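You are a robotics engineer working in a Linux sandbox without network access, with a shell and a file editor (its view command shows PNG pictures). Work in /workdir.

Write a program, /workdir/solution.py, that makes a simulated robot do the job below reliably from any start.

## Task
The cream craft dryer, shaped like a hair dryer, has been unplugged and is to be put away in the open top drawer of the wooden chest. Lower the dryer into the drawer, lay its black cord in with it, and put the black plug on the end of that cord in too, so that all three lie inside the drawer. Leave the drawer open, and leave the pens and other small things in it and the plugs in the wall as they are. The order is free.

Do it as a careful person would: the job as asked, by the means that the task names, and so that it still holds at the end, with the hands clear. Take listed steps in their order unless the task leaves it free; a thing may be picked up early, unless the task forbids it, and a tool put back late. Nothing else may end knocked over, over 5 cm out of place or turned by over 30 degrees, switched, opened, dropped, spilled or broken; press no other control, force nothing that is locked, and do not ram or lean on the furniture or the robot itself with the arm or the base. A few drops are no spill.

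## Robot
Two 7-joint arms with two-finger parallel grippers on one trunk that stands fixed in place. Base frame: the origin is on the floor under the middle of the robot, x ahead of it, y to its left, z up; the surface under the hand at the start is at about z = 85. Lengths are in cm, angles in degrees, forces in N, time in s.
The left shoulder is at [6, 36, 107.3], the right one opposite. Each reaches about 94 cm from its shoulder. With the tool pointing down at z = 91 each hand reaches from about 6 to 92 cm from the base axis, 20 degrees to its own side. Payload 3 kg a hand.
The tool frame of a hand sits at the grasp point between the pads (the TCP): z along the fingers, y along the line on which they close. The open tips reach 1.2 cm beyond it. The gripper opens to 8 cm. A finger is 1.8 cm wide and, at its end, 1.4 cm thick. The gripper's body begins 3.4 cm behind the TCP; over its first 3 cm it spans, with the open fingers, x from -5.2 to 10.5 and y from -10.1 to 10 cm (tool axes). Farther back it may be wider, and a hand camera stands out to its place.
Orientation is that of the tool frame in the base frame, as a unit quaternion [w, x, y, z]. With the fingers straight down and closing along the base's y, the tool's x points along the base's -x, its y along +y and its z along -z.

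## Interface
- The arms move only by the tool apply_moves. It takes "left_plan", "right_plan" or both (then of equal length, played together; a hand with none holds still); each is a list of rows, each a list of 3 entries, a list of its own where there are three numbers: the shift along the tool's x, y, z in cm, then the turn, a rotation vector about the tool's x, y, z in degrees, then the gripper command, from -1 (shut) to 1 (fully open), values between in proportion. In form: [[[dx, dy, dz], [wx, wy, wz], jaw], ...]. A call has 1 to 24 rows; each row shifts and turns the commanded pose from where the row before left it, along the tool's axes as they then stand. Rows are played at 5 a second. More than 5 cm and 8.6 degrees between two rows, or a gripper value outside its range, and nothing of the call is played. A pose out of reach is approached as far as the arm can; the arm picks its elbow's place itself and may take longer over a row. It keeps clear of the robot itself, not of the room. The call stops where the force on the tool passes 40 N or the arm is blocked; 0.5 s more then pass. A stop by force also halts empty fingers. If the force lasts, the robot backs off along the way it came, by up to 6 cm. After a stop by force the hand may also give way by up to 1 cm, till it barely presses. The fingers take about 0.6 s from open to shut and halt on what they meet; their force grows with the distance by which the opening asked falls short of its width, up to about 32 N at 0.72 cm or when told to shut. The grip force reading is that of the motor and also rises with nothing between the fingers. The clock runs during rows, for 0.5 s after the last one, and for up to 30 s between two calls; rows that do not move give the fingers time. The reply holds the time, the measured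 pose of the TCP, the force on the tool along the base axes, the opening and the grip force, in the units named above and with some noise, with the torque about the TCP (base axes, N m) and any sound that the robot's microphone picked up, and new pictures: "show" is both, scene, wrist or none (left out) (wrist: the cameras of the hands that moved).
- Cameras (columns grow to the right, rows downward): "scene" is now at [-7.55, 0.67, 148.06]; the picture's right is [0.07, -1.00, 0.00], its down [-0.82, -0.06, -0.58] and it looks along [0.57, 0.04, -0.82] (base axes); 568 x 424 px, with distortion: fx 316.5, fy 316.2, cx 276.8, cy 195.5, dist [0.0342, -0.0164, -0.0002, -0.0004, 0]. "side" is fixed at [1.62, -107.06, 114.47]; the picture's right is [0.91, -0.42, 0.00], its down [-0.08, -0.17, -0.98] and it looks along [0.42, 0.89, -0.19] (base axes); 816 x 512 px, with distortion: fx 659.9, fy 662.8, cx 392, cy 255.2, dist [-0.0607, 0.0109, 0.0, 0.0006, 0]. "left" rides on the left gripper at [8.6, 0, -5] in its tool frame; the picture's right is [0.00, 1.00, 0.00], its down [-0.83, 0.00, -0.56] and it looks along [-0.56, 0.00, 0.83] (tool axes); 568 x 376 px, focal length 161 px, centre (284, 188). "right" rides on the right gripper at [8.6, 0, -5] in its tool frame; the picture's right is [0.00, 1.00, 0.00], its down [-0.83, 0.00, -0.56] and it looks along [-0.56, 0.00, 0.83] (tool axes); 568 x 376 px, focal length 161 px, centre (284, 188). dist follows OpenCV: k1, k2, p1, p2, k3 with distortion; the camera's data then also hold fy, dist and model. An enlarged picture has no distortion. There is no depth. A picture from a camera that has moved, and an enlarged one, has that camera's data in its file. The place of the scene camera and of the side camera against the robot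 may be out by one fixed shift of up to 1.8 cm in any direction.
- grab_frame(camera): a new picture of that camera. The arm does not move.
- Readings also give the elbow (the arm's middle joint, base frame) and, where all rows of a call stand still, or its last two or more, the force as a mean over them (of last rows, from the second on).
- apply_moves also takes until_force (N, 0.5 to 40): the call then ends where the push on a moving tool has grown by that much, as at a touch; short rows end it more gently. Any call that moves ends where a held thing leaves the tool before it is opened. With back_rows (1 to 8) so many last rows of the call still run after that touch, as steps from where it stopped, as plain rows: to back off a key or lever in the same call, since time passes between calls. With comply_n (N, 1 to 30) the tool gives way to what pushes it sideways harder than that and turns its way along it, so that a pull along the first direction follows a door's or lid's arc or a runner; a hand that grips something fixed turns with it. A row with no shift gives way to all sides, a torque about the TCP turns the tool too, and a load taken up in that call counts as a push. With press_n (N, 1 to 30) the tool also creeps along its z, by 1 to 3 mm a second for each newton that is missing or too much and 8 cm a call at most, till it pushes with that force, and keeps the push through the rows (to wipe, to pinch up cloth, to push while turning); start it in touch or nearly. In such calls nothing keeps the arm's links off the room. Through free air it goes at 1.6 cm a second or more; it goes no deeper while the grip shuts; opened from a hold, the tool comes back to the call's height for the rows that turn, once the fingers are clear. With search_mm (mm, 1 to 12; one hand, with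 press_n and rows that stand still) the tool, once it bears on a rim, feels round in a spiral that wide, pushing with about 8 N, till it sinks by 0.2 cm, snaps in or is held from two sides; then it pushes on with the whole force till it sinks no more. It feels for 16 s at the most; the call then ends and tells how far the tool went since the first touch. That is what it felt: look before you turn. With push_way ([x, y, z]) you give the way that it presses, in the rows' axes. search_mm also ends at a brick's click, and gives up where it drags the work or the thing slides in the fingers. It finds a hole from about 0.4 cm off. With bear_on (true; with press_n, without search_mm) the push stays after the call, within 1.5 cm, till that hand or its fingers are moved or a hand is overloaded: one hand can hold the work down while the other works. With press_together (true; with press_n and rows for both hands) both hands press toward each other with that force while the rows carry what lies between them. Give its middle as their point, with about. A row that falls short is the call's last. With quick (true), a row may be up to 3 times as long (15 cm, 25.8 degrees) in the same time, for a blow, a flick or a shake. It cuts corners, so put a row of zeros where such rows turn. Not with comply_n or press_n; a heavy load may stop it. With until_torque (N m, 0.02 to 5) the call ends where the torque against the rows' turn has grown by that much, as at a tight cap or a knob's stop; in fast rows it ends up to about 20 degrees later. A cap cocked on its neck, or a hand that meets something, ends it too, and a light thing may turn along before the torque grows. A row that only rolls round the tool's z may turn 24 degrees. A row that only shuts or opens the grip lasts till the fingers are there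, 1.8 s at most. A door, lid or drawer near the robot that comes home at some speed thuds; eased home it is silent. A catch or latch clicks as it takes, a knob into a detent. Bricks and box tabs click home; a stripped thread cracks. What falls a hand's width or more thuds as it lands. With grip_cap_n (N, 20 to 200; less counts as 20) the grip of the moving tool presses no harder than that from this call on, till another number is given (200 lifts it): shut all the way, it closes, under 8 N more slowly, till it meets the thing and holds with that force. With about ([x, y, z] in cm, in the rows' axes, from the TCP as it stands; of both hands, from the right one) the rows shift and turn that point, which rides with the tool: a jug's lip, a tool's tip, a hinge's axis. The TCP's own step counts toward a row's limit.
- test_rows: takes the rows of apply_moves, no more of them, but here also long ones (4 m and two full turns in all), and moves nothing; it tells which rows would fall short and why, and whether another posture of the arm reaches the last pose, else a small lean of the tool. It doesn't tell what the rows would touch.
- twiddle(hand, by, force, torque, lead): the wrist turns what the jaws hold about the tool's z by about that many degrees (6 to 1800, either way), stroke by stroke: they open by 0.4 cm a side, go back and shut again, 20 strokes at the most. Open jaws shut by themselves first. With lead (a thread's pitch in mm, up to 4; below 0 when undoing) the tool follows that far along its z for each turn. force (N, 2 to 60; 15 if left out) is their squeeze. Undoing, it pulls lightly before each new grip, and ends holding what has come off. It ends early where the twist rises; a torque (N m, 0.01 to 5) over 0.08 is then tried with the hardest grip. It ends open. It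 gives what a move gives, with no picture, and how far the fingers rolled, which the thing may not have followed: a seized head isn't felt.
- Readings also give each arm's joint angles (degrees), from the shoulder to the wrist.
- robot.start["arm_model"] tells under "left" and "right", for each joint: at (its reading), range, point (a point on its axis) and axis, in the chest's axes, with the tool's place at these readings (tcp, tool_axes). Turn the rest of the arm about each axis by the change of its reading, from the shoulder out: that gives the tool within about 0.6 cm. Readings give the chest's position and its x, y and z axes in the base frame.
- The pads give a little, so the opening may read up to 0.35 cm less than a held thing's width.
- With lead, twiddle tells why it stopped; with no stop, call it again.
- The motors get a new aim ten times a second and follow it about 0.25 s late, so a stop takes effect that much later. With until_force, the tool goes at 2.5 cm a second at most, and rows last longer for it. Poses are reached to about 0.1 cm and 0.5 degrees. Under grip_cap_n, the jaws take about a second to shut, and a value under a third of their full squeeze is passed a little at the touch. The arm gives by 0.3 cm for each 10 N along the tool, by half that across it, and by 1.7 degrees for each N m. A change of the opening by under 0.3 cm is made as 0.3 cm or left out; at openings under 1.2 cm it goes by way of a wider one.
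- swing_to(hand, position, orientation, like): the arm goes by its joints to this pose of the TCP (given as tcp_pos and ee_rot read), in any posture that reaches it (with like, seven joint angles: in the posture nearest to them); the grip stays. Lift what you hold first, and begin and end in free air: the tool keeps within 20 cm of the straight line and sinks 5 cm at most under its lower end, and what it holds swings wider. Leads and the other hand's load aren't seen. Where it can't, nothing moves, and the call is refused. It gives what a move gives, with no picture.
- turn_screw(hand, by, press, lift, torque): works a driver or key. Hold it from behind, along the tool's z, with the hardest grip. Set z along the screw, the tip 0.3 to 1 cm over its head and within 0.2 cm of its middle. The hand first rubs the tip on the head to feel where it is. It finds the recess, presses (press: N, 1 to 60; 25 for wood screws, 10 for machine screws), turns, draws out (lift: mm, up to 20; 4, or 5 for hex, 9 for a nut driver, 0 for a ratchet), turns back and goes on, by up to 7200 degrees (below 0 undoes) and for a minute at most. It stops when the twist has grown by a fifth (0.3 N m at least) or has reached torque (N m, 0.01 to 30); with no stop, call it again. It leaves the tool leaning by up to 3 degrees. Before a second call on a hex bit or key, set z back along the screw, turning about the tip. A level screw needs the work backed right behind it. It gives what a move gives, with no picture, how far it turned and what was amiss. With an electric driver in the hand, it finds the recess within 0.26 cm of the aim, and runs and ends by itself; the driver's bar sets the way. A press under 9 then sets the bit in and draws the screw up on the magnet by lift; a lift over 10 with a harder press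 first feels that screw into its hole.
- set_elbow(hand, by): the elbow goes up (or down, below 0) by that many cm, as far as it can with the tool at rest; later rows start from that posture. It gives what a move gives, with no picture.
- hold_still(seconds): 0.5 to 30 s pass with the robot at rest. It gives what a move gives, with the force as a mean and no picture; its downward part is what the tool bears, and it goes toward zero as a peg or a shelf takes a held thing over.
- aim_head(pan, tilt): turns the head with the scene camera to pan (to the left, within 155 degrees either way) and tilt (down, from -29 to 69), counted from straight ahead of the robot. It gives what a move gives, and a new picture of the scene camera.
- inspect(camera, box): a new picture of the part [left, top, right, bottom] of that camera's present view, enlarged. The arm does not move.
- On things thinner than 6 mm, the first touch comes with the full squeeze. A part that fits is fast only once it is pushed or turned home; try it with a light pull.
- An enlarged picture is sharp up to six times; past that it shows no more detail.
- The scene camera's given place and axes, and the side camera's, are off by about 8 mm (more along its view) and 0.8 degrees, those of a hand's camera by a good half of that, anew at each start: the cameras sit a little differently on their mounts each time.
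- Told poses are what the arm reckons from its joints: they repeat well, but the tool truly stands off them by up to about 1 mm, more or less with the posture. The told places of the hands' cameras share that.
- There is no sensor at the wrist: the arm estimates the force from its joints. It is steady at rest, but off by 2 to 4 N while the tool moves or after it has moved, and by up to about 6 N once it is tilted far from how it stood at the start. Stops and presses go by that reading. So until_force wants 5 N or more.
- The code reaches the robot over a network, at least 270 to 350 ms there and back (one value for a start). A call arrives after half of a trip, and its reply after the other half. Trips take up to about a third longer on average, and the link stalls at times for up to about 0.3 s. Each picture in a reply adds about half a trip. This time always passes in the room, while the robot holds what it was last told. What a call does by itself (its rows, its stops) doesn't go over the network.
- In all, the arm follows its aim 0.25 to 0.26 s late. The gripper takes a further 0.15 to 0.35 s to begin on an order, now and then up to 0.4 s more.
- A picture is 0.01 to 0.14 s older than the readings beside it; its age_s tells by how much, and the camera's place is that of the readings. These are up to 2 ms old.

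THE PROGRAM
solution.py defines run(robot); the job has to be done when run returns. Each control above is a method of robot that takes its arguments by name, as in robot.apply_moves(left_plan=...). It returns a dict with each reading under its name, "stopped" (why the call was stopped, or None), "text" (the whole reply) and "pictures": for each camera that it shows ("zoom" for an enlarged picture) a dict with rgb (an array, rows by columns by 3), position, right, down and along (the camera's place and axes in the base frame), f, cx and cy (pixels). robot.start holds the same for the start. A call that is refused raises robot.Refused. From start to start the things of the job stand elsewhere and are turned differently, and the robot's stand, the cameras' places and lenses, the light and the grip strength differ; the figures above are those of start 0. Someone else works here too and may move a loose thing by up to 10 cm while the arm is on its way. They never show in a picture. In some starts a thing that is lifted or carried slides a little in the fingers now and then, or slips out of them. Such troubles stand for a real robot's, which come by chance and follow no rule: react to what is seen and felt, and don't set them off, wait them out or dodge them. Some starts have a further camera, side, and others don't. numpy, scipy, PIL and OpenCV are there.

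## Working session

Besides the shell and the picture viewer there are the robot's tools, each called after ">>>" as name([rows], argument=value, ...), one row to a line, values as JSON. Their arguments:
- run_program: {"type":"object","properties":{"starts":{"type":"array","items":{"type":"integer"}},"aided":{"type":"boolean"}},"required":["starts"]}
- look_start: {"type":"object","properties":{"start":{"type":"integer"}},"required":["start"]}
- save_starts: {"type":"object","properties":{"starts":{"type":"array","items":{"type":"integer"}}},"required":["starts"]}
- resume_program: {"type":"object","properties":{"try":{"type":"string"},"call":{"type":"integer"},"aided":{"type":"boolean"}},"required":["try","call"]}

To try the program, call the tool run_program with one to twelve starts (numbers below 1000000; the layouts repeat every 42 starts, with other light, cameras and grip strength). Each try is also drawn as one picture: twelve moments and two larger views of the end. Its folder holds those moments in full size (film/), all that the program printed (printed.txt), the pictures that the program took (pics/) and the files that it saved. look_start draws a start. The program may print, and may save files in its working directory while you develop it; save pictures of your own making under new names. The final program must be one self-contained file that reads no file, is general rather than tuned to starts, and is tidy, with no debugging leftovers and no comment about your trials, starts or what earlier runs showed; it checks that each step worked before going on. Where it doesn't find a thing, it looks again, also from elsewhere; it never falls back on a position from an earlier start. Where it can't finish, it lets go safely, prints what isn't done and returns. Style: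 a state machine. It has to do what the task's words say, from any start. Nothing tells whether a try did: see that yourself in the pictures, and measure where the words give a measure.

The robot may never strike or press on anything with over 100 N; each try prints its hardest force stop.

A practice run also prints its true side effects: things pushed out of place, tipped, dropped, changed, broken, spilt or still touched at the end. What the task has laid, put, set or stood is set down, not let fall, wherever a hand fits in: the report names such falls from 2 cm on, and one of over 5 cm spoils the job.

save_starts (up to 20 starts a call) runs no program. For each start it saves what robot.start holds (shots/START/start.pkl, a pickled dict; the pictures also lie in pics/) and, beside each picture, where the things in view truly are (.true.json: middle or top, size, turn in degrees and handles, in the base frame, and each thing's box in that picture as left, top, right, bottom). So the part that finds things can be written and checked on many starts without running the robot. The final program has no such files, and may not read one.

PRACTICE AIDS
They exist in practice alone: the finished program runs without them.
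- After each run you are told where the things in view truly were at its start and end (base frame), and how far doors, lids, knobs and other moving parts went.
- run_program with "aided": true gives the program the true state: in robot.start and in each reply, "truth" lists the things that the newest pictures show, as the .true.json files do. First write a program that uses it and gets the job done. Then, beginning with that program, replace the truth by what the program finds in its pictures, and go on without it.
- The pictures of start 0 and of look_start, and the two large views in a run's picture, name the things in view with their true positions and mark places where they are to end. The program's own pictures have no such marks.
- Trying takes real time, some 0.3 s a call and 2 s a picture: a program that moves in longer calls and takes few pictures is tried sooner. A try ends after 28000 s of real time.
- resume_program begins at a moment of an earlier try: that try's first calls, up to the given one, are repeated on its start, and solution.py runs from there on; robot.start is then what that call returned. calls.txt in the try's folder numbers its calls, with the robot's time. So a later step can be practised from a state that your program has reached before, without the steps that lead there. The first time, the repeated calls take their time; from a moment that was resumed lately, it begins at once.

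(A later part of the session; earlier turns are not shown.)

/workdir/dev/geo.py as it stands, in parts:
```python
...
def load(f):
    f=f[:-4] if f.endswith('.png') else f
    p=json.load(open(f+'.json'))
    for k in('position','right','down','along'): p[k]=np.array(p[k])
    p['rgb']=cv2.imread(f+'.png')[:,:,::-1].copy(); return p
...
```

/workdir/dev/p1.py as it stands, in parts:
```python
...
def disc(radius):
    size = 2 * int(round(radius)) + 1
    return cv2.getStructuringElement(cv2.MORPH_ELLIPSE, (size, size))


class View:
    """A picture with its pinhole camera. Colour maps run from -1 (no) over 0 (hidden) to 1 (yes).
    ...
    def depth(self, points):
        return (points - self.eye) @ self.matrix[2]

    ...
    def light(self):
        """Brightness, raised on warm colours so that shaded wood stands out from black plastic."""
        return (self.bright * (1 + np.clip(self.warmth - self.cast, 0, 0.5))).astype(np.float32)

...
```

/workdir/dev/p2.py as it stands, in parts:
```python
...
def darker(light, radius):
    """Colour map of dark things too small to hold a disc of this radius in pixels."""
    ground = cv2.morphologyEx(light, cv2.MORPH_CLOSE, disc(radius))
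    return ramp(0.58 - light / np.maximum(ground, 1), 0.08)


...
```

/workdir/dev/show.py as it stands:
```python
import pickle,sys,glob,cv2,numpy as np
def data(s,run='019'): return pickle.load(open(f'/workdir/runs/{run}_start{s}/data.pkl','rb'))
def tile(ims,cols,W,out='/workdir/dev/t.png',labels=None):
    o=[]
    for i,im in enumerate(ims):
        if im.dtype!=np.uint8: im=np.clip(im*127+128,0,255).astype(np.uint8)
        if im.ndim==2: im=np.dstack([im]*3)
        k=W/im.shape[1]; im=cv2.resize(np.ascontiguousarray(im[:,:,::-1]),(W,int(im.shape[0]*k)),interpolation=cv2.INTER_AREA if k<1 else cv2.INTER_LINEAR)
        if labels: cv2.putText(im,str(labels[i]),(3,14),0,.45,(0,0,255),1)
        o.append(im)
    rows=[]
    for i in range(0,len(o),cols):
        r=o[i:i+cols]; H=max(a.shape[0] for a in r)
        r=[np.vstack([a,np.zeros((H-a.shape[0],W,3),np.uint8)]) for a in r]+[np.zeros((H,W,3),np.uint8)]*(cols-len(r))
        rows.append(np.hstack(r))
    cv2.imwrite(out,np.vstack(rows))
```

```bash
cd /workdir/dev; cat p1.py; cat dbg.py; cat mk.sh; cat logs.sh
```

```text
"""Put the craft dryer, its cord and its plug away in the open top drawer of the chest.

The left hand takes the plug and the right hand the dryer. They draw the cord out between
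them, lower all three into the drawer together and set them down by touch, clear of the pens.
Things are found by fitting their outlines to the pictures. Lengths are in cm, angles in degrees.
"""
from collections import Counter
from contextlib import suppress
from enum import Enum, auto
from itertools import product

import cv2
import numpy as np
from scipy.optimize import minimize
from scipy.spatial.transform import Rotation

# ---------------------------------------------------------------- geometry

UP = np.array([0.0, 0.0, 1.0])


def unit(vector):
    return vector / np.linalg.norm(vector)


def turn(x=0.0, y=0.0, z=0.0):
    """Rotation matrix of a rotation vector."""
    return cv2.Rodrigues(np.radians([x, y, z]))[0]


def heading(vector):
    return np.degrees(np.arctan2(vector[1], vector[0]))


def box(xs, ys, zs):
    return np.array(list(product(xs, ys, zs)), float)


def rings(axis, centre, profile, sides=16):
    """Points on a body of revolution; profile lists (place along the axis, radius)."""
    angles = np.linspace(0, 2 * np.pi, sides, endpoint=False)
    points = [(at, r * np.cos(a), r * np.sin(a)) for at, r in profile for a in angles]
    return np.roll(points, axis, axis=1) + centre


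def rounded_box(half, radius):
    bulge = np.array([unit(np.array(p)) for p in product((0, 1.0), repeat=3) if any(p)])
    corner = np.array(half) - radius + radius * bulge
    return np.vstack([corner * signs for signs in product((-1, 1), repeat=3)])


class Frame:
    """Place and axes of a thing in the base frame."""

    def __init__(self, origin, axes):
        self.origin, self.axes = np.array(origin, float), axes

    def out(self, points):
        return np.asarray(points, float) @ self.axes.T + self.origin

    def into(self, points):
        return (np.asarray(points, float) - self.origin) @ self.axes

    def moved(self, step):
        """This frame shifted by step[:3] and turned about its origin by step[3:]."""
        return Frame(self.origin + step[:3], turn(*step[3:]) @ self.axes)


# ---------------------------------------------------------------- shapes, as lists of convex parts

# Chest: origin at the middle of the top's front edge, x into the chest, y to the left.
TOP_HEIGHT = 85.0
TOP_DEPTH, TOP_HALF_WIDTH, TOP_THICKNESS = 48.0, 45.0, 2.5
FLOOR, RIM, RAIL = -21.4, -12.4, -6.5
DRAWER_HALF_WIDTH, DRAWER_LENGTH, FRONT_THICKNESS = 39.3, 40.4, 2.7
TOP = [box((0, TOP_DEPTH), (-TOP_HALF_WIDTH, TOP_HALF_WIDTH), (-TOP_THICKNESS, 0))]
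FRONT_EDGE = box((-FRONT_THICKNESS, -0.9), (-43.8, 43.8), (RAIL, -TOP_THICKNESS))

# Dryer: origin at the thickest part of the barrel, x towards the nozzle, the handle along -y, z up.
# Lying on its other side it is the mirror image, so its frame is then left-handed.
BARREL_RADIUS = 3.7
DRYER = [rings(0, (0, 0, 0), [(-7.2, 2.6), (-6.3, 3.2), (-3.5, 3.7), (0, 3.6), (7.8, 2.0)]),
         rounded_box((1.7, 6.0, 1.4), 0.9) + (-3.4, -8.0, -1.2)]
GRILLE = rings(0, (0, 0, 0), [(-7.2, 2.4)])

# Plug: origin at the middle of the block, the cord's sleeve along -y, the pins along -z.
PLUG = [rounded_box((1.8, 2.0, 1.2), 0.5), rings(1, (0, 0, 0), [(-2.0, 0.55), (-3.6, 0.55)], 8)]

# Lamp: origin under the middle of the foot, the shade towards -x.
LAMP = [rings(2, (0, 0, 0), [(0, 8.5), (2, 8.5)]),
        rings(2, (0, 0, 0), [(0, 7.0), (11, 2.0)]) @ turn(y=15).T + (-22, 0, 33.5)]

# Gripper, in the tool frame.
PADS = np.array([[0, -4.55, 0.2], [0, 4.55, 0.2]])
PALM = box((-3.2, 2.7), (-10, 10), (-8, -3.4))


def finger(side, opening):
    inner = opening / 2 - 0.3
    return np.vstack([box((-1.2, 1.2), side * np.array([inner, inner + 2.0]), (-1.2, 1.5)),
                      box((-1.2, 1.5), side * np.array([inner + 1.0, inner + 3.3]), (-3.4,))])


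# ---------------------------------------------------------------- pictures

def ramp(value, width):
    return np.clip(value / width, -1, 1).astype(np.float32)


def disc(radius):
    size = 2 * int(round(radius)) + 1
    return cv2.getStructuringElement(cv2.MORPH_ELLIPSE, (size, size))


class View:
    """A picture with its pinhole camera. Colour maps run from -1 (no) over 0 (hidden) to 1 (yes).

    tone is the camera's (white level, colour cast); without one it is guessed from the picture.
    """

    def __init__(self, picture, shift=0.0, hidden=(), tone=None):
        lens = np.array([[picture["f"], 0, picture["cx"] - 0.5],
                         [0, picture.get("fy", picture["f"]), picture["cy"] - 0.5], [0, 0, 1]])
        rgb = picture["rgb"]
        if picture.get("dist") is not None:
            rgb = cv2.undistort(rgb, lens, np.array(picture["dist"], float))
        self.focal, self.shape = picture["f"], rgb.shape[:2]
        self.eye = np.array(picture["position"]) + shift
        self.matrix = lens @ np.array([picture["right"], picture["down"], picture["along"]])
        self.seen = (rgb.max(axis=2) > 0).astype(np.float32)
        self.hide(hidden)
        self.rgb = cv2.GaussianBlur(rgb.astype(np.float32) + 1, (0, 0), 0.7)
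        self.bright = self.rgb.max(axis=2)
        smooth = cv2.GaussianBlur(self.rgb, (0, 0), 0.9)
        self.warmth = np.log(smooth[..., 0] / smooth[..., 2])
        self.white, self.cast = tone or (np.percentile(self.bright, 80), np.median(self.warmth))

    def hide(self, parts):
        """Leave out what lies within the outline of some parts."""
        self.seen = self.seen * (1 - self.outline(parts))
        return self

    def balance(self, grey_points):
        """Take the colour cast from points on a grey surface; returns the camera's tone."""
        self.cast = np.median(self.sample(self.warmth, grey_points)[self.sample(self.seen, grey_points) > 0])
        return self.white, self.cast

    def depth(self, points):
        return (points - self.eye) @ self.matrix[2]

    def project(self, points):
        scaled = (points - self.eye) @ self.matrix.T
        return scaled[..., :2] / np.maximum(scaled[..., 2:], 0.3)

    def ray(self, pixel):
        return unit(np.linalg.solve(self.matrix, [*pixel, 1.0]))

    def in_front(self, part):
        """What is left of a convex part when it is cut off just in front of the lens."""
        depth = self.depth(part)[:, None] - 1.0
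        ahead = depth[:, 0] > 0
        if ahead.all():
            return part
        share = depth[ahead, None] / (depth[ahead, None] - depth[~ahead])
        cuts = (1 - share) * part[ahead, None] + share * part[~ahead]
        return np.vstack([part[ahead], cuts.reshape(-1, 3)])

    def outline(self, parts):
        mask = np.zeros(self.shape, np.uint8)
        for part in map(self.in_front, parts):
            if len(part):
                cv2.fillConvexPoly(mask, cv2.convexHull((self.project(part) * 16).astype(np.int32)), 1, shift=4)
        return mask

    def sample(self, colour_map, points):
        pixels = self.project(points).astype(np.float32)
        return cv2.remap(colour_map, pixels[..., 0], pixels[..., 1], cv2.INTER_LINEAR)

    def light(self):
        """Brightness, raised on warm colours so that shaded wood stands out from black plastic."""
        return (self.bright * (1 + np.clip(self.warmth - self.cast, 0, 0.5))).astype(np.float32)

    def wood(self):
        return ramp(self.warmth - self.cast - 0.22, 0.08) * self.seen

    def black(self):
        return ramp(0.45 - self.bright / self.white, 0.08) * self.seen

    def cream(self):
        tint = self.warmth - self.cast
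        tinted = np.minimum(ramp(tint - 0.045, 0.025), ramp(0.24 - tint, 0.04))
        return tinted * (self.bright > 0.45 * self.white) * self.seen


def cover(view, colour_map, parts):
    """Sum of a colour map over the outline of some parts, and the area of that outline."""
    mask = view.outline(parts)
    area = cv2.countNonZero(mask)
    return cv2.mean(colour_map, mask)[0] * area, area


def surround(view, colour_map, parts, width):
    """Mean of a colour map in a band of some width that runs round the outline of some parts."""
    away = cv2.distanceTransform(1 - view.outline(parts), cv2.DIST_L2, 3) * view.depth(parts[0][0]) / view.focal
    band = (abs(away - width) < width / 2) & (view.seen > 0)
    return colour_map[band].mean() if band.any() else 1.0


def climb(score, count, tries):
    """Local maximum of a score of count numbers that start at 0, as (value, numbers)."""
    options = {"initial_simplex": np.eye(count + 1, count, -1), "maxfev": tries, "xatol": 0.02, "fatol": np.inf}
    found = minimize(lambda x: -score(x), np.zeros(count), method="Nelder-Mead", options=options)
    return -found.fun, found.x


def pad_correction(pictures, tool):
    """True minus told place of a hand's camera, in tool axes, from where it shows the open pads."""
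    view = View(dict(pictures[-1], rgb=np.max([p["rgb"] for p in pictures], axis=0)))
    solid = cv2.morphologyEx((view.black() > 0).astype(np.uint8), cv2.MORPH_OPEN, disc(4))
    _, _, stats, centres = cv2.connectedComponentsWithStats(solid)
    centres = centres[(stats[:, 4] > 600) & (stats[:, 4] < 1800)]
    if len(centres) < 2:
        return np.zeros(3)
    across, aims = [], []
    for pad in tool.out(PADS):
        ray = view.ray(centres[np.linalg.norm(centres - view.project(pad), axis=1).argmin()])
        across.append(np.eye(3) - np.outer(ray, ray))
        aims.append(across[-1] @ pad)
    eye = np.linalg.lstsq(sum(across), sum(aims), rcond=None)[0]
    correction = (eye - view.eye) @ tool.axes
    return correction if np.linalg.norm(correction) < 2.5 else np.zeros(3)


# ======== development wrapper (not part of the final program)
import pickle, traceback, time
LOG=open('log.txt','w')
def say(*a): print(*a,file=LOG); LOG.flush()
HOME={'pencil0':(39.4,-7.8,-99),'pencil1':(40.5,31.2,-121),'eraser0':(51.9,-17.1,-91),'eraser1':(60.8,42,-61),'marker pen':(50.4,4.4,-88),'art brush':(61.3,18.5,-89),'highlighter':(61.1,-5.3,-95)}
class Spy:
    def __init__(s,robot): s.r=robot; s.start=robot.start; s.Refused=robot.Refused; s.T={}; s.take(robot.start); s.n=0
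    def take(s,o):
        for t in o.get('truth',[]):
            n=t['name']
            if n in('pencil','eraser'): n+=str(int(t['centre'][1]>19))
            s.T[n]=t
    def __getattr__(s,n):
        def f(**k):
            o=getattr(s.r,n)(**k); s.take(o); s.n+=1; s.t=o.get('t',0)
            if o.get('stopped') and not('as was asked' in o['stopped'] and k.get('until_force')==6):
                say('  STOP',s.n,o['t'],o['stopped'][:60],*[(h[0],(np.array(o[h+'_tcp_pos'])-OO()).round(1).tolist(),o[h+'_ft_force'],o[h+'_width']) for h in('left','right') if h+'_plan' in k])
            return o
        return f
def OO(): return J.chest.origin if J.chest else np.zeros(3)
def rel(p): return '('+' '.join('%.1f'%v for v in p[:3]-OO())+'|'+' '.join('%.0f'%v for v in p[3:])+')'
def wrap(name,after):
    f=getattr(Job,name)
    def g(self,*a,**k):
        r=f(self,*a,**k); after(self,r,*a); return r
    setattr(Job,name,g)
SEQ=[]; VIEWS=[]
for st in State:
    if st is not State.END: wrap(st.name.lower(),lambda j,r,st=st:SEQ.append(f'{st.name[:6]}@{j.robot.n}'))
def closed(j,r,thing,grasp):
    t=j.robot.T.get('craft dryer'+(' plug' if thing=='plug' else '')); e=''
    if t: e=(grasp[:3]-(np.array(t['centre'])+(turn(z=t['yaw'])@[-.1,5.1,.3] if thing=='dryer' else 0))).round(1)
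    say(' ',thing,rel(grasp),'off',e,'w',j.arms.width(HAND[thing]),'' if r else 'MISSED')
wrap('close_on',closed)
wrap('overview',lambda j,r:VIEWS.append((r,j.chest,j.opening,dict(j.robot.T))))
def pens(T):
    if not T: return ''
    O=np.array(T['top craft chest drawer inside']['top'])-[49.2,10,63.6]; s=''
    for n,t in T.items():
        if n in HOME:
            c=np.array(t['centre'])-O; d=np.hypot(*(c[:2]-HOME[n][:2])); a=(t['yaw']-HOME[n][2]+90)%180-90
            if d>.4 or abs(a)>2: s+=f' {n} {d:.1f} {a:.0f};'
    return s
def clear(j,side):
    m=j.robot.start['arm_model'][side]; q=j.arms.reading[side+'_joint angles']; R=np.eye(3); t=np.zeros(3); P=[]; A=[]
    for p,a,at,v in zip(m['point'],m['axis'],m['at'],q):
        p=np.array(p); P.append(R@p+t+[0,0,107.31]); A.append(R@a); r=Rotation.from_rotvec(np.array(a)*np.radians(v-at)).as_matrix(); t=R@(p-r@p)+t; R=R@r
    return 'q56 %.0f %.0f W %s bx %.0f'%(q[4],q[5],j.chest.into(P[5]).round().astype(int).tolist(),j.chest.into(P[5]-8*A[5])[0])
_lg=Job.let_go
def lg(j,side):
    if j.arms.pose(side)[2]<80 and j.arms.opening[side]==0:
        if j.robot.T: j.robot.grab_frame(camera=side)
        say('  rel',side[0],rel(j.arms.pose(side)),'',pens(j.robot.T))
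    return _lg(j,side)
Job.let_go=lg
_vi=View.__init__
def vi(s,*a): s.hid=[]; _vi(s,*a); s.args=({k:v for k,v in a[0].items()},a[1] if a[1:] else 0)
_hi=View.hide
def hi(s,p): s.hid+=list(p); return _hi(s,p)
View.hide=hi
View.__init__=vi
def pack(v): return (*v.args,list(v.hid),(v.white,v.cast))
def packf(f): return f and (f.origin,f.axes)
FITS=[]; _fp=fit_plug; _fd=fit_dryer
def fit_plug(views,spot):
    r=_fp(views,spot); FITS.append(('plug',J.robot.n,[pack(v) for v in views],spot,packf(r),J.robot.T.get('craft dryer plug'))); SEQ.append('p' if r else '!p'); return r
def fit_dryer(view,spot,near,guess=None):
    r=_fd(view,spot,near,guess); FITS.append(('dryer',J.robot.n,[pack(view)],spot,packf(r),J.robot.T.get('craft dryer'),near)); SEQ.append('d' if r else '!d'); return r
def run(robot):
    global J
    J=Job(Spy(robot))
    try: J.run()
    except Exception: say(traceback.format_exc()); raise
    finally:
        T=J.robot.T; s=''
        if T:
            O=np.array(T['top craft chest drawer inside']['top'])-[49.2,10,63.6]
            s='END'+pens(T)+f" cordtop {T['craft dryer cord']['top_z']} plug "+rel(np.array(T['craft dryer plug']['centre']))
        say(' ',' '.join(SEQ),'t=%.0f'%J.robot.t); say(' ',s,'OUTSIDE' if J.outside else 'ok',*J.outside)
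        pickle.dump(dict(views=[([(h,pack(w)) for h,w in r],packf(c),o,t) for r,c,o,t in VIEWS],fits=FITS),open('views.pkl','wb'))
#!/bin/bash
cd /workdir/dev; cat p1.py p2.py p3.py p4.py $1 > ../solution.py; python3 -m py_compile ../solution.py && rm -rf ../__pycache__
#!/bin/bash
cd /workdir; for d in runs/$1_start*; do echo "== $d"; cat $d/log.txt; grep -v '^Done' $d/printed.txt; done
```

```bash
cd /workdir/dev; cat p3.py; ls /workdir; ls /workdir/dev
```

```text
# ---------------------------------------------------------------- the arms' reach and room

# A pose is [x, y, z, yaw, forward lean, leftward lean]; with all angles 0 the fingers point
# straight down and close along y. A lean moves the fingertips that way from under the wrist.
OUTWARD = {"left": 1, "right": -1}
YAW_RANGE = {"left": (-200, 60), "right": (-90, 200)}
UPPER_ARM, FOREARM, LONGEST_REACH = 32.7, 39.3, 70.5
HAND_SPHERES = np.array([(0, y, z, 3.2) for y in (-7, -3.5, 0, 3.5, 7) for z in (-6.6, -8.4)]
                        + [(x, y, -4.4, 1.0) for x in (-1.8, 1.8) for y in (-9, -6, 6, 9)]
                        + [(8.6, 0, -5, 2.0), (6, 0, -8, 2.0), (-3, 0, -8, 2.5), (0, -5, -13, 3.5)]
                        + [(0, 0, z, 4.5) for z in (-13, -17, -21, -25)])


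def pose_at(position, yaw=0.0, forward=0.0, leftward=0.0):
    return np.array([*position, yaw, forward, leftward], float)


def tool_at(pose):
    return Frame(pose[:3], turn(pose[5], -pose[4]) @ turn(z=pose[3]) @ np.diag([-1.0, 1, -1]))


def shifted(pose, shift):
    return pose_at(pose[:3] + shift, *pose[3:])


def righted(pose, most):
    """The pose, leaning by at most so many degrees."""
    return pose_at(pose[:3], pose[3], *pose[4:] * most / max(np.hypot(*pose[4:]), most))


def backed(pose, distance):
    return shifted(pose, -distance * tool_at(pose).axes[:, 2])


def steps(path, shift, swing):
    """Poses along a path, at most so many cm and degrees apart. A waypoint may hold several hands' poses."""
    for start, end in zip(path, path[1:]):
        far, wide = (np.linalg.norm(part, axis=-1).max() for part in np.split(end - start, 2, axis=-1))
        yield from np.linspace(start, end, int(max(far / shift, wide / swing)) + 2)[1:]


def arm_spheres(side, pose):
    """Spheres (x, y, z, radius) round the hand and forearm, and the wrist's distance from the shoulder."""
    tool, shoulder = tool_at(pose), np.array([6, 36 * OUTWARD[side], 107.3])
    fingers, ahead = tool.axes[:, 2], unit(tool.origin - shoulder)
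    outward = unit(ahead - (ahead @ fingers) * fingers)
    for _ in range(4):
        across = ahead - (ahead @ fingers) * fingers
        offset = unit(across + max(0.3 - across @ outward, 0) * outward)
        wrist = tool.origin - 20.7 * fingers - 8.8 * offset
        reach, line = np.linalg.norm(wrist - shoulder), unit(wrist - shoulder)
        rise = unit(UP - line[2] * line)
        along = min((UPPER_ARM ** 2 - FOREARM ** 2 + reach ** 2) / (2 * reach), UPPER_ARM)
        elbow = shoulder + along * line + np.sqrt(UPPER_ARM ** 2 - along ** 2) * rise
        forearm = unit(wrist - elbow)
        ahead = forearm - 0.215 * unit(rise - (rise @ forearm) * forearm)
    inward = np.cross(fingers, offset) * OUTWARD[side]
    links = [(*wrist, 5.3), (*(wrist + 4.4 * offset), 5.0), (*(wrist + 8 * inward), 4.5)]
    links += [(*(wrist - back * forearm), 6.0) for back in (7, 14, 21, 28)]
    hand = np.column_stack([tool.out(HAND_SPHERES[:, :3]), HAND_SPHERES[:, 3]])
    return np.vstack([hand, links]), reach


class Block:
    """An obstacle: a box in some frame, widened all round its z axis by a radius."""

    def __init__(self, frame, xs, ys, zs, radius=0.0):
        limits = np.array([xs, ys, zs], float)
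        self.frame, self.radius = frame, radius
        self.middle, self.half = limits.mean(axis=1), np.ptp(limits, axis=1) / 2

    def distance(self, points):
        gap = np.maximum(np.abs(self.frame.into(points) - self.middle) - self.half, 0)
        return np.hypot(np.maximum(np.hypot(gap[:, 0], gap[:, 1]) - self.radius, 0), gap[:, 2])


def chest_blocks(chest, opening):
    width = (-TOP_HALF_WIDTH, TOP_HALF_WIDTH)
    return [Block(chest, (0, TOP_DEPTH), width, (-TOP_THICKNESS, 0)),
            Block(chest, (TOP_DEPTH, TOP_DEPTH + 20), width, (0, 60)),
            Block(chest, (-opening - FRONT_THICKNESS, -opening - 0.9), width, (FLOOR, -TOP_THICKNESS)),
            Block(chest, (-opening - FRONT_THICKNESS, -opening), width, (FLOOR, RAIL)),
            Block(chest, (-opening, 0), (DRAWER_HALF_WIDTH, DRAWER_HALF_WIDTH + 2), (FLOOR, RAIL)),
            Block(chest, (-opening, 0), (-DRAWER_HALF_WIDTH - 2, -DRAWER_HALF_WIDTH), (FLOOR, RAIL))]


def lamp_blocks(lamp):
    """The lamp's shade, arm and foot, with room to spare, as it is only seen from afar."""
    parts = [((-22, -22), (31, 38), 8.5), ((-21, -19), (38, 47), 6), ((-18, -6), (32, 44), 3),
             ((-6, 4), (26, 36), 2.5), ((2, 5), (16, 30), 2.5), ((0, 3), (0, 16), 2.5), ((0, 0), (0, 1), 7.5)]
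    return [Block(lamp, xs, (0, 0), zs, radius) for xs, zs, radius in parts]


def handle_block(dryer):
    return Block(dryer, (-5.1, -1.7), (-14, -4), (-2.6, 0.2))


def barrel_block(dryer):
    return Block(dryer, (-3.5, 4.1), (0, 0), (-BARREL_RADIUS, BARREL_RADIUS), BARREL_RADIUS)


def crowding(side, path, blocks, wanted=1.5):
    """0 if the arm reaches all along a path and keeps the wanted room from the blocks, else more."""
    spheres, reaches = zip(*(arm_spheres(side, pose) for pose in [path[0], *steps(path, 4, 20)]))
    spheres = np.vstack(spheres)
    room = np.array([(block.distance(spheres[:, :3]) - spheres[:, 3]).min() for block in blocks])
    return (np.maximum(wanted - room, 0) ** 2).sum() + 5 * max(max(reaches) - LONGEST_REACH, 0)


def grip_yaws(side, closing):
    """The yaws at which a hand closes along a direction."""
    low, high = YAW_RANGE[side]
    return np.arange((heading(closing) - 90 - low) % 180 + low, high, 180)


# ---------------------------------------------------------------- moving and looking

FULL_OPENING = 8.0


class Arms:
    """Moves the hands through poses and keeps the latest readings."""

    def __init__(self, robot):
        self.robot, self.reading = robot, robot.start
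        self.opening = {side: FULL_OPENING for side in OUTWARD}
        self.blocked = False

    def tool(self, side):
        w, x, y, z = self.reading[side + "_ee_rot"]
        return Frame(self.reading[side + "_tcp_pos"], Rotation.from_quat([x, y, z, w]).as_matrix())

    def pose(self, side):
        tool = self.tool(side)
        fingers = tool.axes[:, 2]
        lean = np.degrees(np.arccos(np.clip(-fingers[2], -1, 1)))
        forward, leftward = lean * fingers[:2] / max(np.hypot(*fingers[:2]), 1e-9)
        low = np.mean(YAW_RANGE[side]) - 180
        yaw = (heading(-turn(leftward, -forward).T @ tool.axes[:, 0]) - low) % 360 + low
        return pose_at(tool.origin, yaw, forward, leftward)

    def body(self, side):
        """Convex parts that enclose a hand and its forearm, with room to spare."""
        ball = rounded_box((1, 1, 1), 1)
        balls = [sphere[:3] + (sphere[3] + 3) * ball for sphere in arm_spheres(side, self.pose(side))[0]]
        hand = [*balls[:len(HAND_SPHERES)], self.tool(side).origin + 4 * ball]
        return [np.vstack(hand), np.vstack([*balls[len(HAND_SPHERES) - 1:], self.reading[side + "_elbow"] + 8 * ball])]

    def miss(self, side, pose):
        return np.linalg.norm(self.tool(side).origin - pose[:3])

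    def width(self, side):
        return self.reading[side + "_width"]

    def holds(self, side):
        return self.opening[side] == 0 and self.width(side) > 0.3

    def move(self, step=4.0, guard=None, **paths):
        """Take hands through their poses together, step cm a row; False if they don't get there.

        With guard, the move ends where the push on a hand has grown by so many newtons.
        """
        ways = np.array([np.vstack([self.pose(side), path]) for side, path in paths.items()]).swapaxes(0, 1)
        poses, plans = list(steps(ways, step, 7.5)), {}
        for index, side in enumerate(paths):
            frames = [self.tool(side)] + [tool_at(pose[index]) for pose in poses]
            plans[side + "_plan"] = [[a.into(b.origin).tolist(),
                                      Rotation.from_matrix(a.axes.T @ b.axes).as_rotvec(degrees=True).tolist(),
                                      2 * self.opening[side] / FULL_OPENING - 1] for a, b in zip(frames, frames[1:])]
        options = {"until_force": guard} if guard else {}
        for first in range(0, len(poses), 24):
            rows = {name: plan[first:first + 24] for name, plan in plans.items()}
            self.reading = self.robot.apply_moves(**rows, **options)
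            self.blocked = "blocked" in (self.reading["stopped"] or "")
            if self.reading["stopped"]:
                self.reading = self.robot.hold_still(seconds=0.5)
                return False
        return all(self.miss(side, pose) < 2.5 for side, pose in zip(paths, poses[-1]))

    def travel(self, **poses):
        """Take empty hands to poses in free air; an arm that winds up on the way swings there in its first posture."""
        self.move(**poses)
        for side, pose in poses.items():
            joints = self.reading[side + "_joint angles"]
            if abs(joints[2]) > 55 or abs(joints[4]) > 90:
                x, y, z, w = Rotation.from_matrix(tool_at(pose).axes).as_quat().tolist()
                with suppress(self.robot.Refused):
                    self.reading = self.robot.swing_to(hand=side, position=pose[:3].tolist(), orientation=[w, x, y, z],
                                                       like=list(self.robot.start[side + "_joint angles"]))

    def feel(self, side, pose, slack):
        """Go slowly towards a pose until the hand bears on something; a touch over slack short is tried again."""
        for _ in range(3):
            before = self.miss(side, pose)
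            self.move(step=0.4, guard=6, **{side: pose})
            if self.blocked or not slack < self.miss(side, pose) < before - 0.25:
                break

    def square_up(self, side):
        """Undo the sideways swing that turning the hand gives the elbow, in stages so that the tool stays put."""
        pose = {"position": self.reading[side + "_tcp_pos"], "orientation": self.reading[side + "_ee_rot"]}
        joints = np.array(self.reading[side + "_joint angles"])
        upright = joints * (1, 1, 0, 1, 0, 1, 1) + (0.9 * joints[2], 0, 0, 0, 0, 0, 0.6 * joints[4])
        with suppress(self.robot.Refused):
            for like in np.linspace(joints, upright, int((abs(joints[2]) + 22) / 28) + 1)[1:]:
                self.reading = self.robot.swing_to(hand=side, like=like.tolist(), **pose)

    def grip(self, **openings):
        self.opening.update(openings)
        rows = {side + "_plan": [[[0, 0, 0], [0, 0, 0], 2 * opening / FULL_OPENING - 1]] * 2
                for side, opening in openings.items()}
        self.reading = self.robot.apply_moves(**rows)


class Eyes:
    """Takes pictures, with what has been learnt of each camera's true place and tone."""

    def __init__(self, robot, arms):
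        self.robot, self.arms = robot, arms
        self.correction = {camera: np.zeros(3) for camera in ("scene", "left", "right")}
        self.tone = {}

    def picture(self, camera):
        return self.robot.grab_frame(camera=camera)["pictures"][camera]

    def view(self, camera, picture=None):
        shift = self.correction[camera]
        hidden = [part for side in OUTWARD if side != camera for part in self.arms.body(side)]
        if camera != "scene":
            tool, opening = self.arms.tool(camera), self.arms.width(camera)
            shift = tool.axes @ shift
            hidden += [tool.out(part) for part in (PALM, finger(1, opening), finger(-1, opening))]
        return View(picture or self.picture(camera), shift, hidden, self.tone.get(camera))

    def close_up(self, camera, view, point, radius):
        """An enlarged view of what lies within radius of a point in the camera's present view."""
        half = max(radius * view.focal / view.depth(point), 20)
        corners = np.clip(view.project(point) + [[-half], [half]], 0, view.shape[::-1])
        zoom = self.robot.inspect(camera=camera, box=[int(c) for c in corners.flat])["pictures"]["zoom"]
        rgb = cv2.resize(zoom["rgb"], None, fx=0.5, fy=0.5, interpolation=cv2.INTER_AREA)
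        halved = {name: zoom[name] / 2 for name in ("f", "fy", "cx", "cy") if name in zoom}
        return self.view(camera, dict(zoom, rgb=rgb, **halved))

    def calibrate_hand(self, side):
        pictures = [self.robot.start["pictures"][side], self.picture(side)]
        self.correction[side] = pad_correction(pictures, self.arms.tool(side))
dev
pics
runs
shots
solution.py
start0
A.png
B.png
C.png
b2.py
base.py
c1.py
calib.py
clean_v1.py
clean_v2.py
clean_v3.py
col.py
d1.py
dbg.py
dbg2.py
e1.py
e2.py
e3.py
e4.py
e5.py
e6.py
e7.py
e8.py
ed.py
end044.png
endfilm.py
ends.py
fits.py
geo.py
h1.py
head.py
k1.py
k2.py
log.txt
logs.sh
m0.png
m1.png
m2.png
mk.sh
mont.py
n1.py
old
ortho.py
p1.py
p2.py
p3.py
p4.py
pads.py
pads2.py
proto.py
proto2.py
show.py
sum.sh
t.png
t0.py
t1.py
t10.py
t11.py
t12.py
t13.py
t14.py
t15.py
t16.py
t17.py
t18.py
t19.py
t2.py
t20.py
t215.png
t215b.png
t288.png
t3.py
t4.py
t5.py
t6.py
t7.py
t8.py
t9.py
tab.py
tile.py
u.png
v1.py
y1.py
y2.py
y3.py
```

```bash
cd /workdir/dev; cat fits.py; ./mk.sh dbg.py; cd ..; ls runs | grep 049; head -30 runs/049_start288/calls.txt; echo; cut -c1-110 runs/049_start284/calls.txt | sed -n 20,97p; cat runs/049_start284/printed.txt
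```

```text
from t0 import *
import t0
vals=[]
_s=t0.surround; _t=t0.settle
def sur(*a): v=_s(*a); vals.append(round(float(v),2)); return v
def st(*a): r=_t(*a); vals.append(round(float(r[1]),2)); st.last=r[0]; return r
t0.surround=sur; t0.settle=st
ims=[];labs=[]
for arg in sys.argv[2:]:
    n,*calls=arg.split(':'); F=pickle.load(open(f'../runs/{sys.argv[1]}_start{n}/views.pkl','rb'))['fits']
    for f in F:
        kind,call,vs,spot,res,T=f[:6]
        if (str(call) in calls) if calls and calls[0] not in('plug','dryer') else (kind==calls[0] if calls else res is None):
            vals.clear(); views=[View(*a) for a in vs]; r=fit_plug(views,spot) if kind=='plug' else fit_dryer(views[0],spot,f[6]); F_=st.last
            ims.append(draw(views[-1],[F_.out(p) for p in (PLUG if kind=='plug' else DRYER)])); labs.append(f'{n}:{call} {len(vs)}v {vals} {"ok" if r else "NO"}')
            if T: labs[-1]+=' e%.1f'%np.linalg.norm(F_.origin-T['centre'])
tile(ims,5,310,labels=labs)
049_start254
049_start257
049_start259
049_start278
049_start280
049_start282
049_start284
049_start285
049_start287
049_start288
049_start290
049_start291
1 3.3 s apply_moves
2 4.7 s aim_head
3 8.8 s apply_moves
4 9.1 s grab_frame
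5 9.6 s grab_frame
6 11.9 s apply_moves
7 12.2 s grab_frame
8 12.8 s grab_frame
9 15.8 s apply_moves
10 16.1 s grab_frame
11 16.7 s grab_frame
12 21.3 s apply_moves
13 22.5 s inspect
14 29.2 s apply_moves
15 29.5 s grab_frame
16 29.9 s inspect
17 32.7 s apply_moves
18 34.3 s apply_moves
19 37.8 s apply_moves
20 40.2 s apply_moves
21 40.5 s grab_frame
22 41.0 s inspect
23 42.2 s inspect
24 45.5 s apply_moves
25 45.8 s grab_frame
26 46.3 s inspect
27 52.0 s apply_moves
28 52.3 s grab_frame
29 53.7 s apply_moves
30 55.3 s apply_moves

20 39.4 s apply_moves
21 44.2 s apply_moves
22 44.5 s grab_frame
23 45.2 s inspect
24 50.5 s apply_moves
25 50.8 s grab_frame
26 51.4 s inspect
27 54.5 s apply_moves
28 57.8 s apply_moves
29 59.8 s apply_moves
30 62.4 s apply_moves
31 63.7 s swing_to
32 68.1 s apply_moves
33 68.4 s grab_frame
34 72.6 s apply_moves
35 72.9 s grab_frame
36 76.3 s apply_moves
37 76.6 s grab_frame
38 81.2 s apply_moves
39 83.4 s apply_moves
40 85.1 s apply_moves
41 86.4 s hold_still
42 88.4 s apply_moves
43 90.2 s apply_moves
44 93.2 s apply_moves
45 94.7 s apply_moves
46 95.0 s grab_frame
47 99.6 s apply_moves
48 99.8 s grab_frame
49 103.5 s apply_moves
50 103.8 s grab_frame
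51 108.8 s apply_moves
52 111.1 s apply_moves
53 113.4 s apply_moves
54 114.7 s hold_still
55 115.9 s apply_moves
56 117.7 s apply_moves
57 120.7 s apply_moves
58 122.2 s apply_moves
59 122.5 s grab_frame
60 126.6 s apply_moves
61 126.9 s grab_frame
62 130.3 s apply_moves
63 130.7 s grab_frame
64 135.3 s apply_moves
65 137.4 s apply_moves
66 140.8 s apply_moves
67 151.7 s apply_moves
68 162.5 s apply_moves
69 165.7 s apply_moves
70 167.0 s hold_still
71 169.6 s apply_moves
72 170.9 s hold_still
73 172.1 s apply_moves
74 173.4 s hold_still
75 175.0 s apply_moves
76 176.6 s apply_moves
77 178.0 s apply_moves
78 179.8 s apply_moves
79 181.0 s apply_moves
80 182.6 s apply_moves
81 186.4 s apply_moves
82 188.1 s apply_moves
83 189.7 s apply_moves
84 190.9 s apply_moves
85 194.7 s apply_moves
86 196.3 s apply_moves
87 196.6 s grab_frame
88 197.1 s inspect
89 199.4 s apply_moves
90 199.7 s grab_frame
91 202.9 s apply_moves
92 203.2 s grab_frame
93 203.8 s grab_frame
94 206.8 s apply_moves
95 207.1 s grab_frame
96 207.7 s grab_frame
97 212.1 s apply_moves
Done: the dryer, its cord and its plug lie inside the drawer.
```

>>> run_program(starts=[288], aided=true)

```text
start 288: the program ran to its end; ended at 237 s after 136 calls; force stops 0; side effects: none; picture: runs/050_start288/film.png
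truly, at the start (base frame, cm): craft dryer middle [82.5, -5.1, 90.9], turned 0.0 degrees; top craft chest drawer inside top [54.2, 20.0, 63.6], turned -90.0 degrees; craft dryer cord middle [79.2, 14.4, 87.2]; craft dryer plug middle [89.5, 36.4, 87.0], turned 146.0 degrees; light box power button middle [68.8, -14.5, 87.2], slid to -0.0 (shut 0.0, open 0.2); dryer switch middle [78.8, -7.8, 91.5], slid to 0.0 (shut 0.0, open 1.4); rubber stamp middle [70.0, 60.0, 88.9], turned 0.0 degrees; light box middle [82.8, 2.0, 86.1], turned -90.0 degrees; top craft chest drawer middle [47.5, 20.0, 68.1], slid to 30.0 (shut 0.0, open 39.3); eraser middle [56.9, -7.1, 64.1], turned -91.0 degrees; desk lamp middle [85.9, 50.0, 107.8], turned -90.0 degrees
truly, at the end (base frame, cm): craft dryer middle [82.5, -5.1, 90.9], turned 0.0 degrees; top craft chest drawer inside top [54.2, 20.0, 63.6], turned -90.0 degrees; craft dryer cord middle [79.2, 14.4, 87.2]; craft dryer plug middle [89.5, 36.4, 87.0], turned 146.0 degrees
truly, parts that move: light box power button slides from 0 (shut) to 2 (open) mm: -0 at the start, -0 to -0 on the way, -0 at the end; dryer switch slides from 0 (shut) to 14 (open) mm: 0 at the start, 0 to 0 on the way, 0 at the end; top craft chest drawer slides from 0 (shut) to 393 (open) mm: 300 at the start, 300 to 300 on the way, 300 at the end; desk lamp switch slides from 0 (shut) to 2 (open) mm: -0 at the start, -0 to -0 on the way, -0 at the end
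Not done. Not seen inside the drawer: cord, dryer, plug
```

```bash
cd /workdir/dev; ./logs.sh 050; cat t0.py | head -40; python3 fits.py 050 288:plug; ls -t *.png | head -2
```

```text
== runs/050_start288
  d p SURVEY@13 !p TAKE_P@19 !p p FIND@25 TAKE_P@30 !p p FIND@36 !p TAKE_P@42 !p !p p FIND@49 !p TAKE_P@55 !p p FIND@61 !p TAKE_P@67 !p p FIND@73 !p TAKE_P@79 !p p FIND@86 !p TAKE_P@92 !p p FIND@98 !p TAKE_P@104 !p !p p FIND@111 !p TAKE_P@117 !p p FIND@123 !p TAKE_P@129 !p p FIND@135 GIVE_U@136 t=237
  END cordtop 89.2 plug (29.5 17.2 2.0|) OUTSIDE plug dryer cord
Not done. Not seen inside the drawer: cord, dryer, plug
from show import *
exec(open('p1.py').read()+open('p2.py').read())
S=(4,5,6,9,13,16,19,26,30,33)
def tool(o,h): q=o[h+'_ee_rot']; return Frame(o[h+'_tcp_pos'],Rotation.from_quat([*q[1:],q[0]]).as_matrix())
class Run:
    def __init__(s,n):
        s.D=D=data(n); s.n=n; s.O=D['O']
        s.c={h:pad_correction([D['start']['pictures'][h],D['over']['pictures'][h]],tool(D['over'],h)) for h in('left','right')}
        s.T={t['name']:t for k in D if isinstance(D[k],dict) for t in D[k].get('truth',[])}
        s.chest=Frame(s.O+[55,10,85],np.eye(3)); s.dryer=Frame(s.O+[77.2,-10,90.9],np.eye(3))
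        s.tone={}; s.shift=0
        s.shift=s.chest.origin-find_chest(s.view('scene','scene')).origin
        for k,h in(('scene','scene'),('over','left'),('over','right')): s.tone[h]=s.view(k,h).balance(s.chest.out(grid((-15,-2),(-30,30),FLOOR,1)))
    def view(s,k,h,z=None):
        o=s.D[k]; pic=s.D[z]['pictures']['zoom'] if z else o['pictures'][h]
        if z: 
            pic=dict(pic); w=s.__dict__.get('W',284); a=w/pic['rgb'].shape[1]; pic['rgb']=cv2.resize(pic['rgb'],None,fx=a,fy=a,interpolation=cv2.INTER_AREA)
            for q in('f','cx','cy'): pic[q]*=a
        if h=='scene': return View(pic,s.shift,(),s.tone.get(h))
        t=tool(o,h); return View(pic,t.axes@s.c[h],[t.out(p) for p in(PALM,finger(1,8),finger(-1,8))],s.tone.get(h))
def draw(v,parts,im=None,col=(255,0,0)):
    im=(v.rgb-1).clip(0,255).astype(np.uint8) if im is None else im
    for p in parts:
        cv2.polylines(im,[cv2.convexHull((np.clip(v.project(p),-4000,4000)*16).astype(np.int32))],True,col,1,shift=4)
    return im
t.png
t288.png
```

View /workdir/dev/t.png

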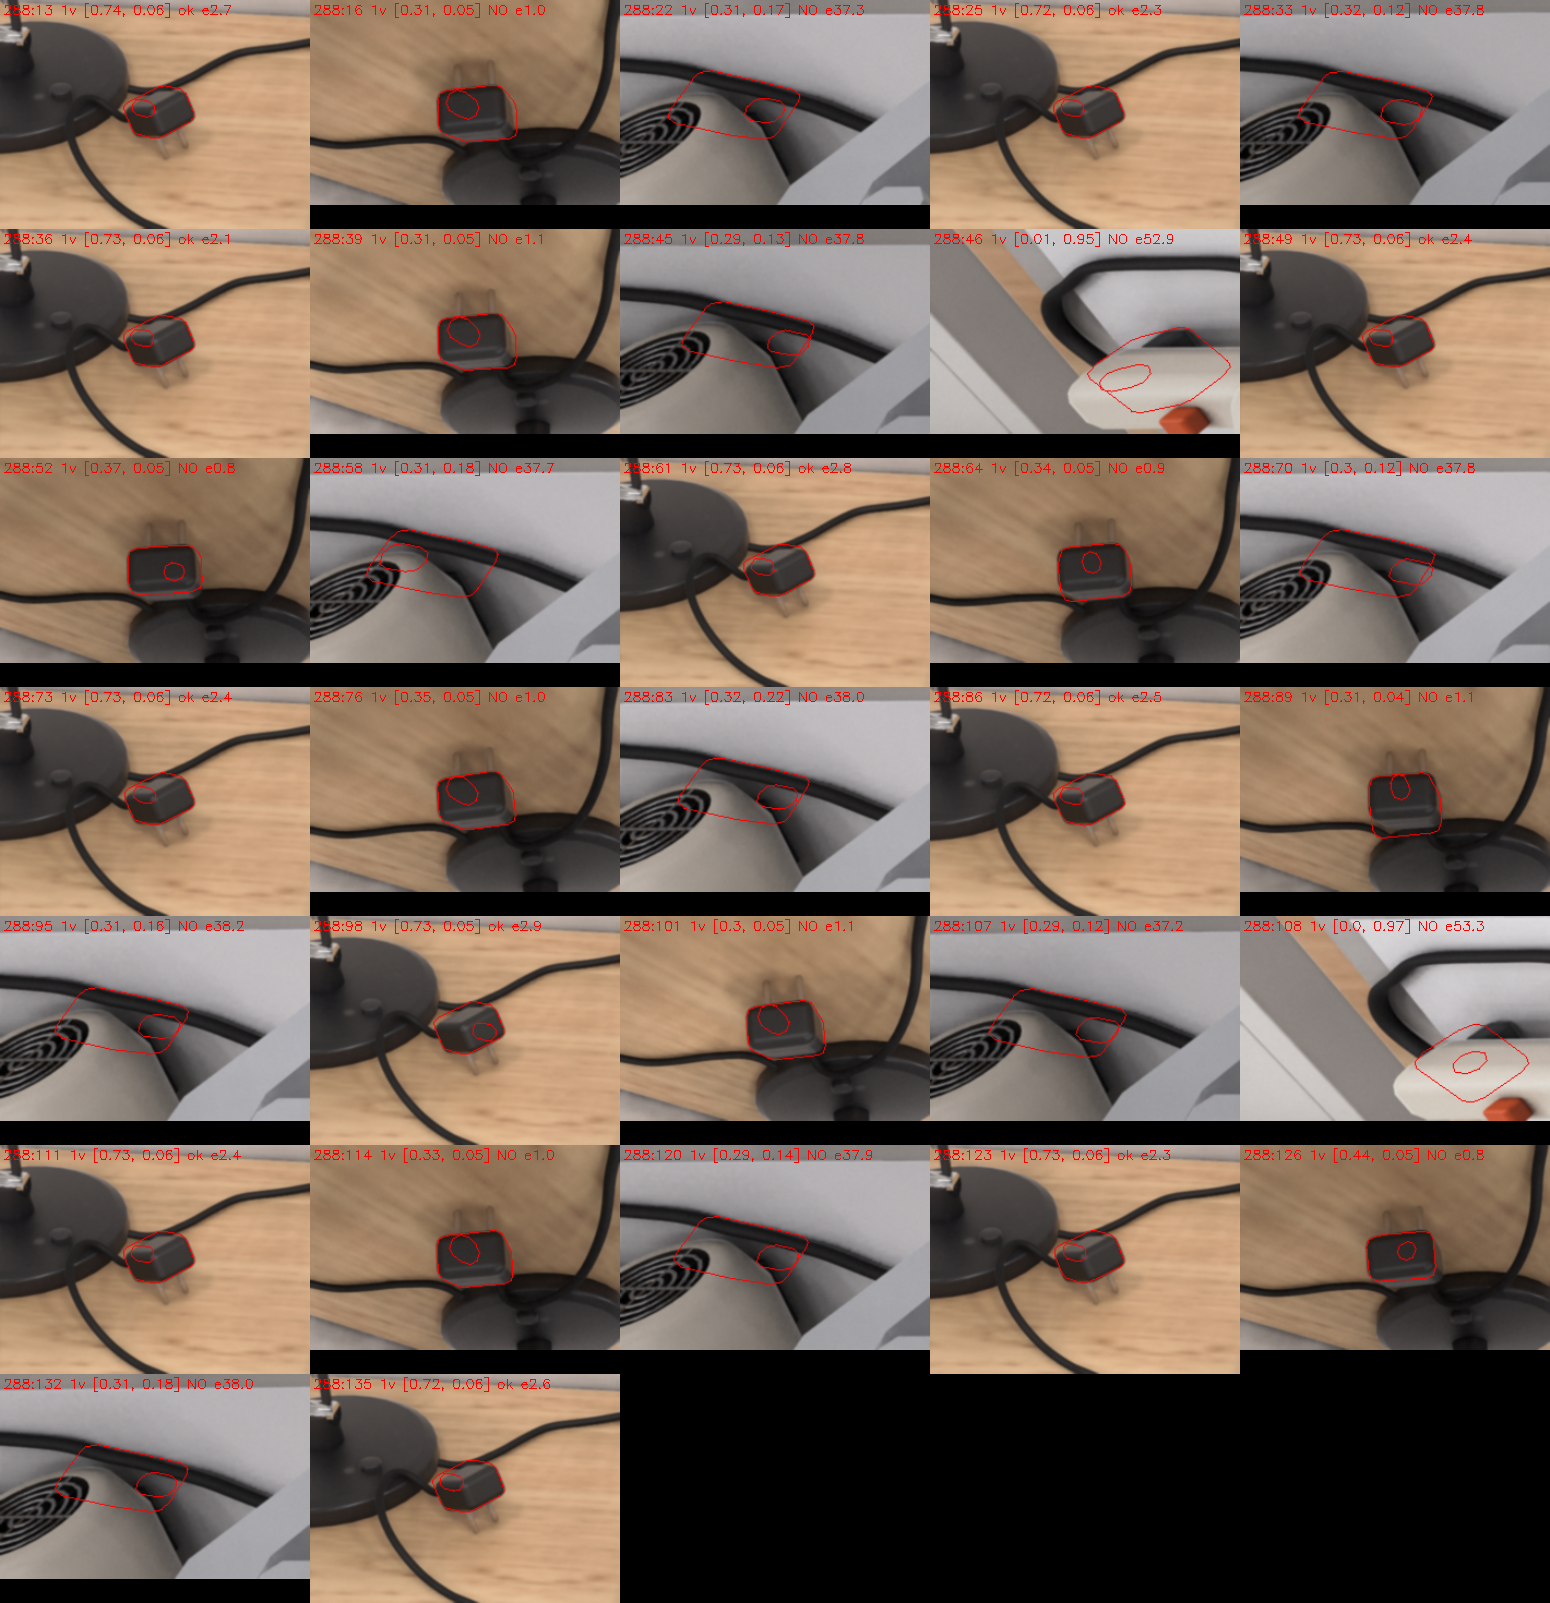

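```bash
cd /workdir/dev; cat > f2.py <<'E'
from t0 import *
F=pickle.load(open(f'../runs/{sys.argv[1]}_start{sys.argv[2]}/views.pkl','rb'))['fits']
ims=[];labs=[]
for f in F:
    kind,call,vs,spot,res,T=f[:6]
    if str(call) in sys.argv[3:]:
        v=View(*vs[-1]); L=v.light()
        g=cv2.morphologyEx(L, cv2.MORPH_CLOSE, disc(3*v.focal/v.depth(spot)))
        d=darker(L,3*v.focal/v.depth(spot))
        for n,m in(('rgb',v.rgb),('seen',v.seen*255),('ground',g),('dark',(d+1)*127),('ratio',L/np.maximum(g,1)*255)):
            m=np.clip(m,0,255).astype(np.uint8); ims.append(m if m.ndim==3 else np.dstack([m]*3)); labs.append(f'{call} {n}')
tile(ims,5,310,labels=labs)
E
python3 f2.py 050 288 13 16 52 126
```

```text
(no output)
```

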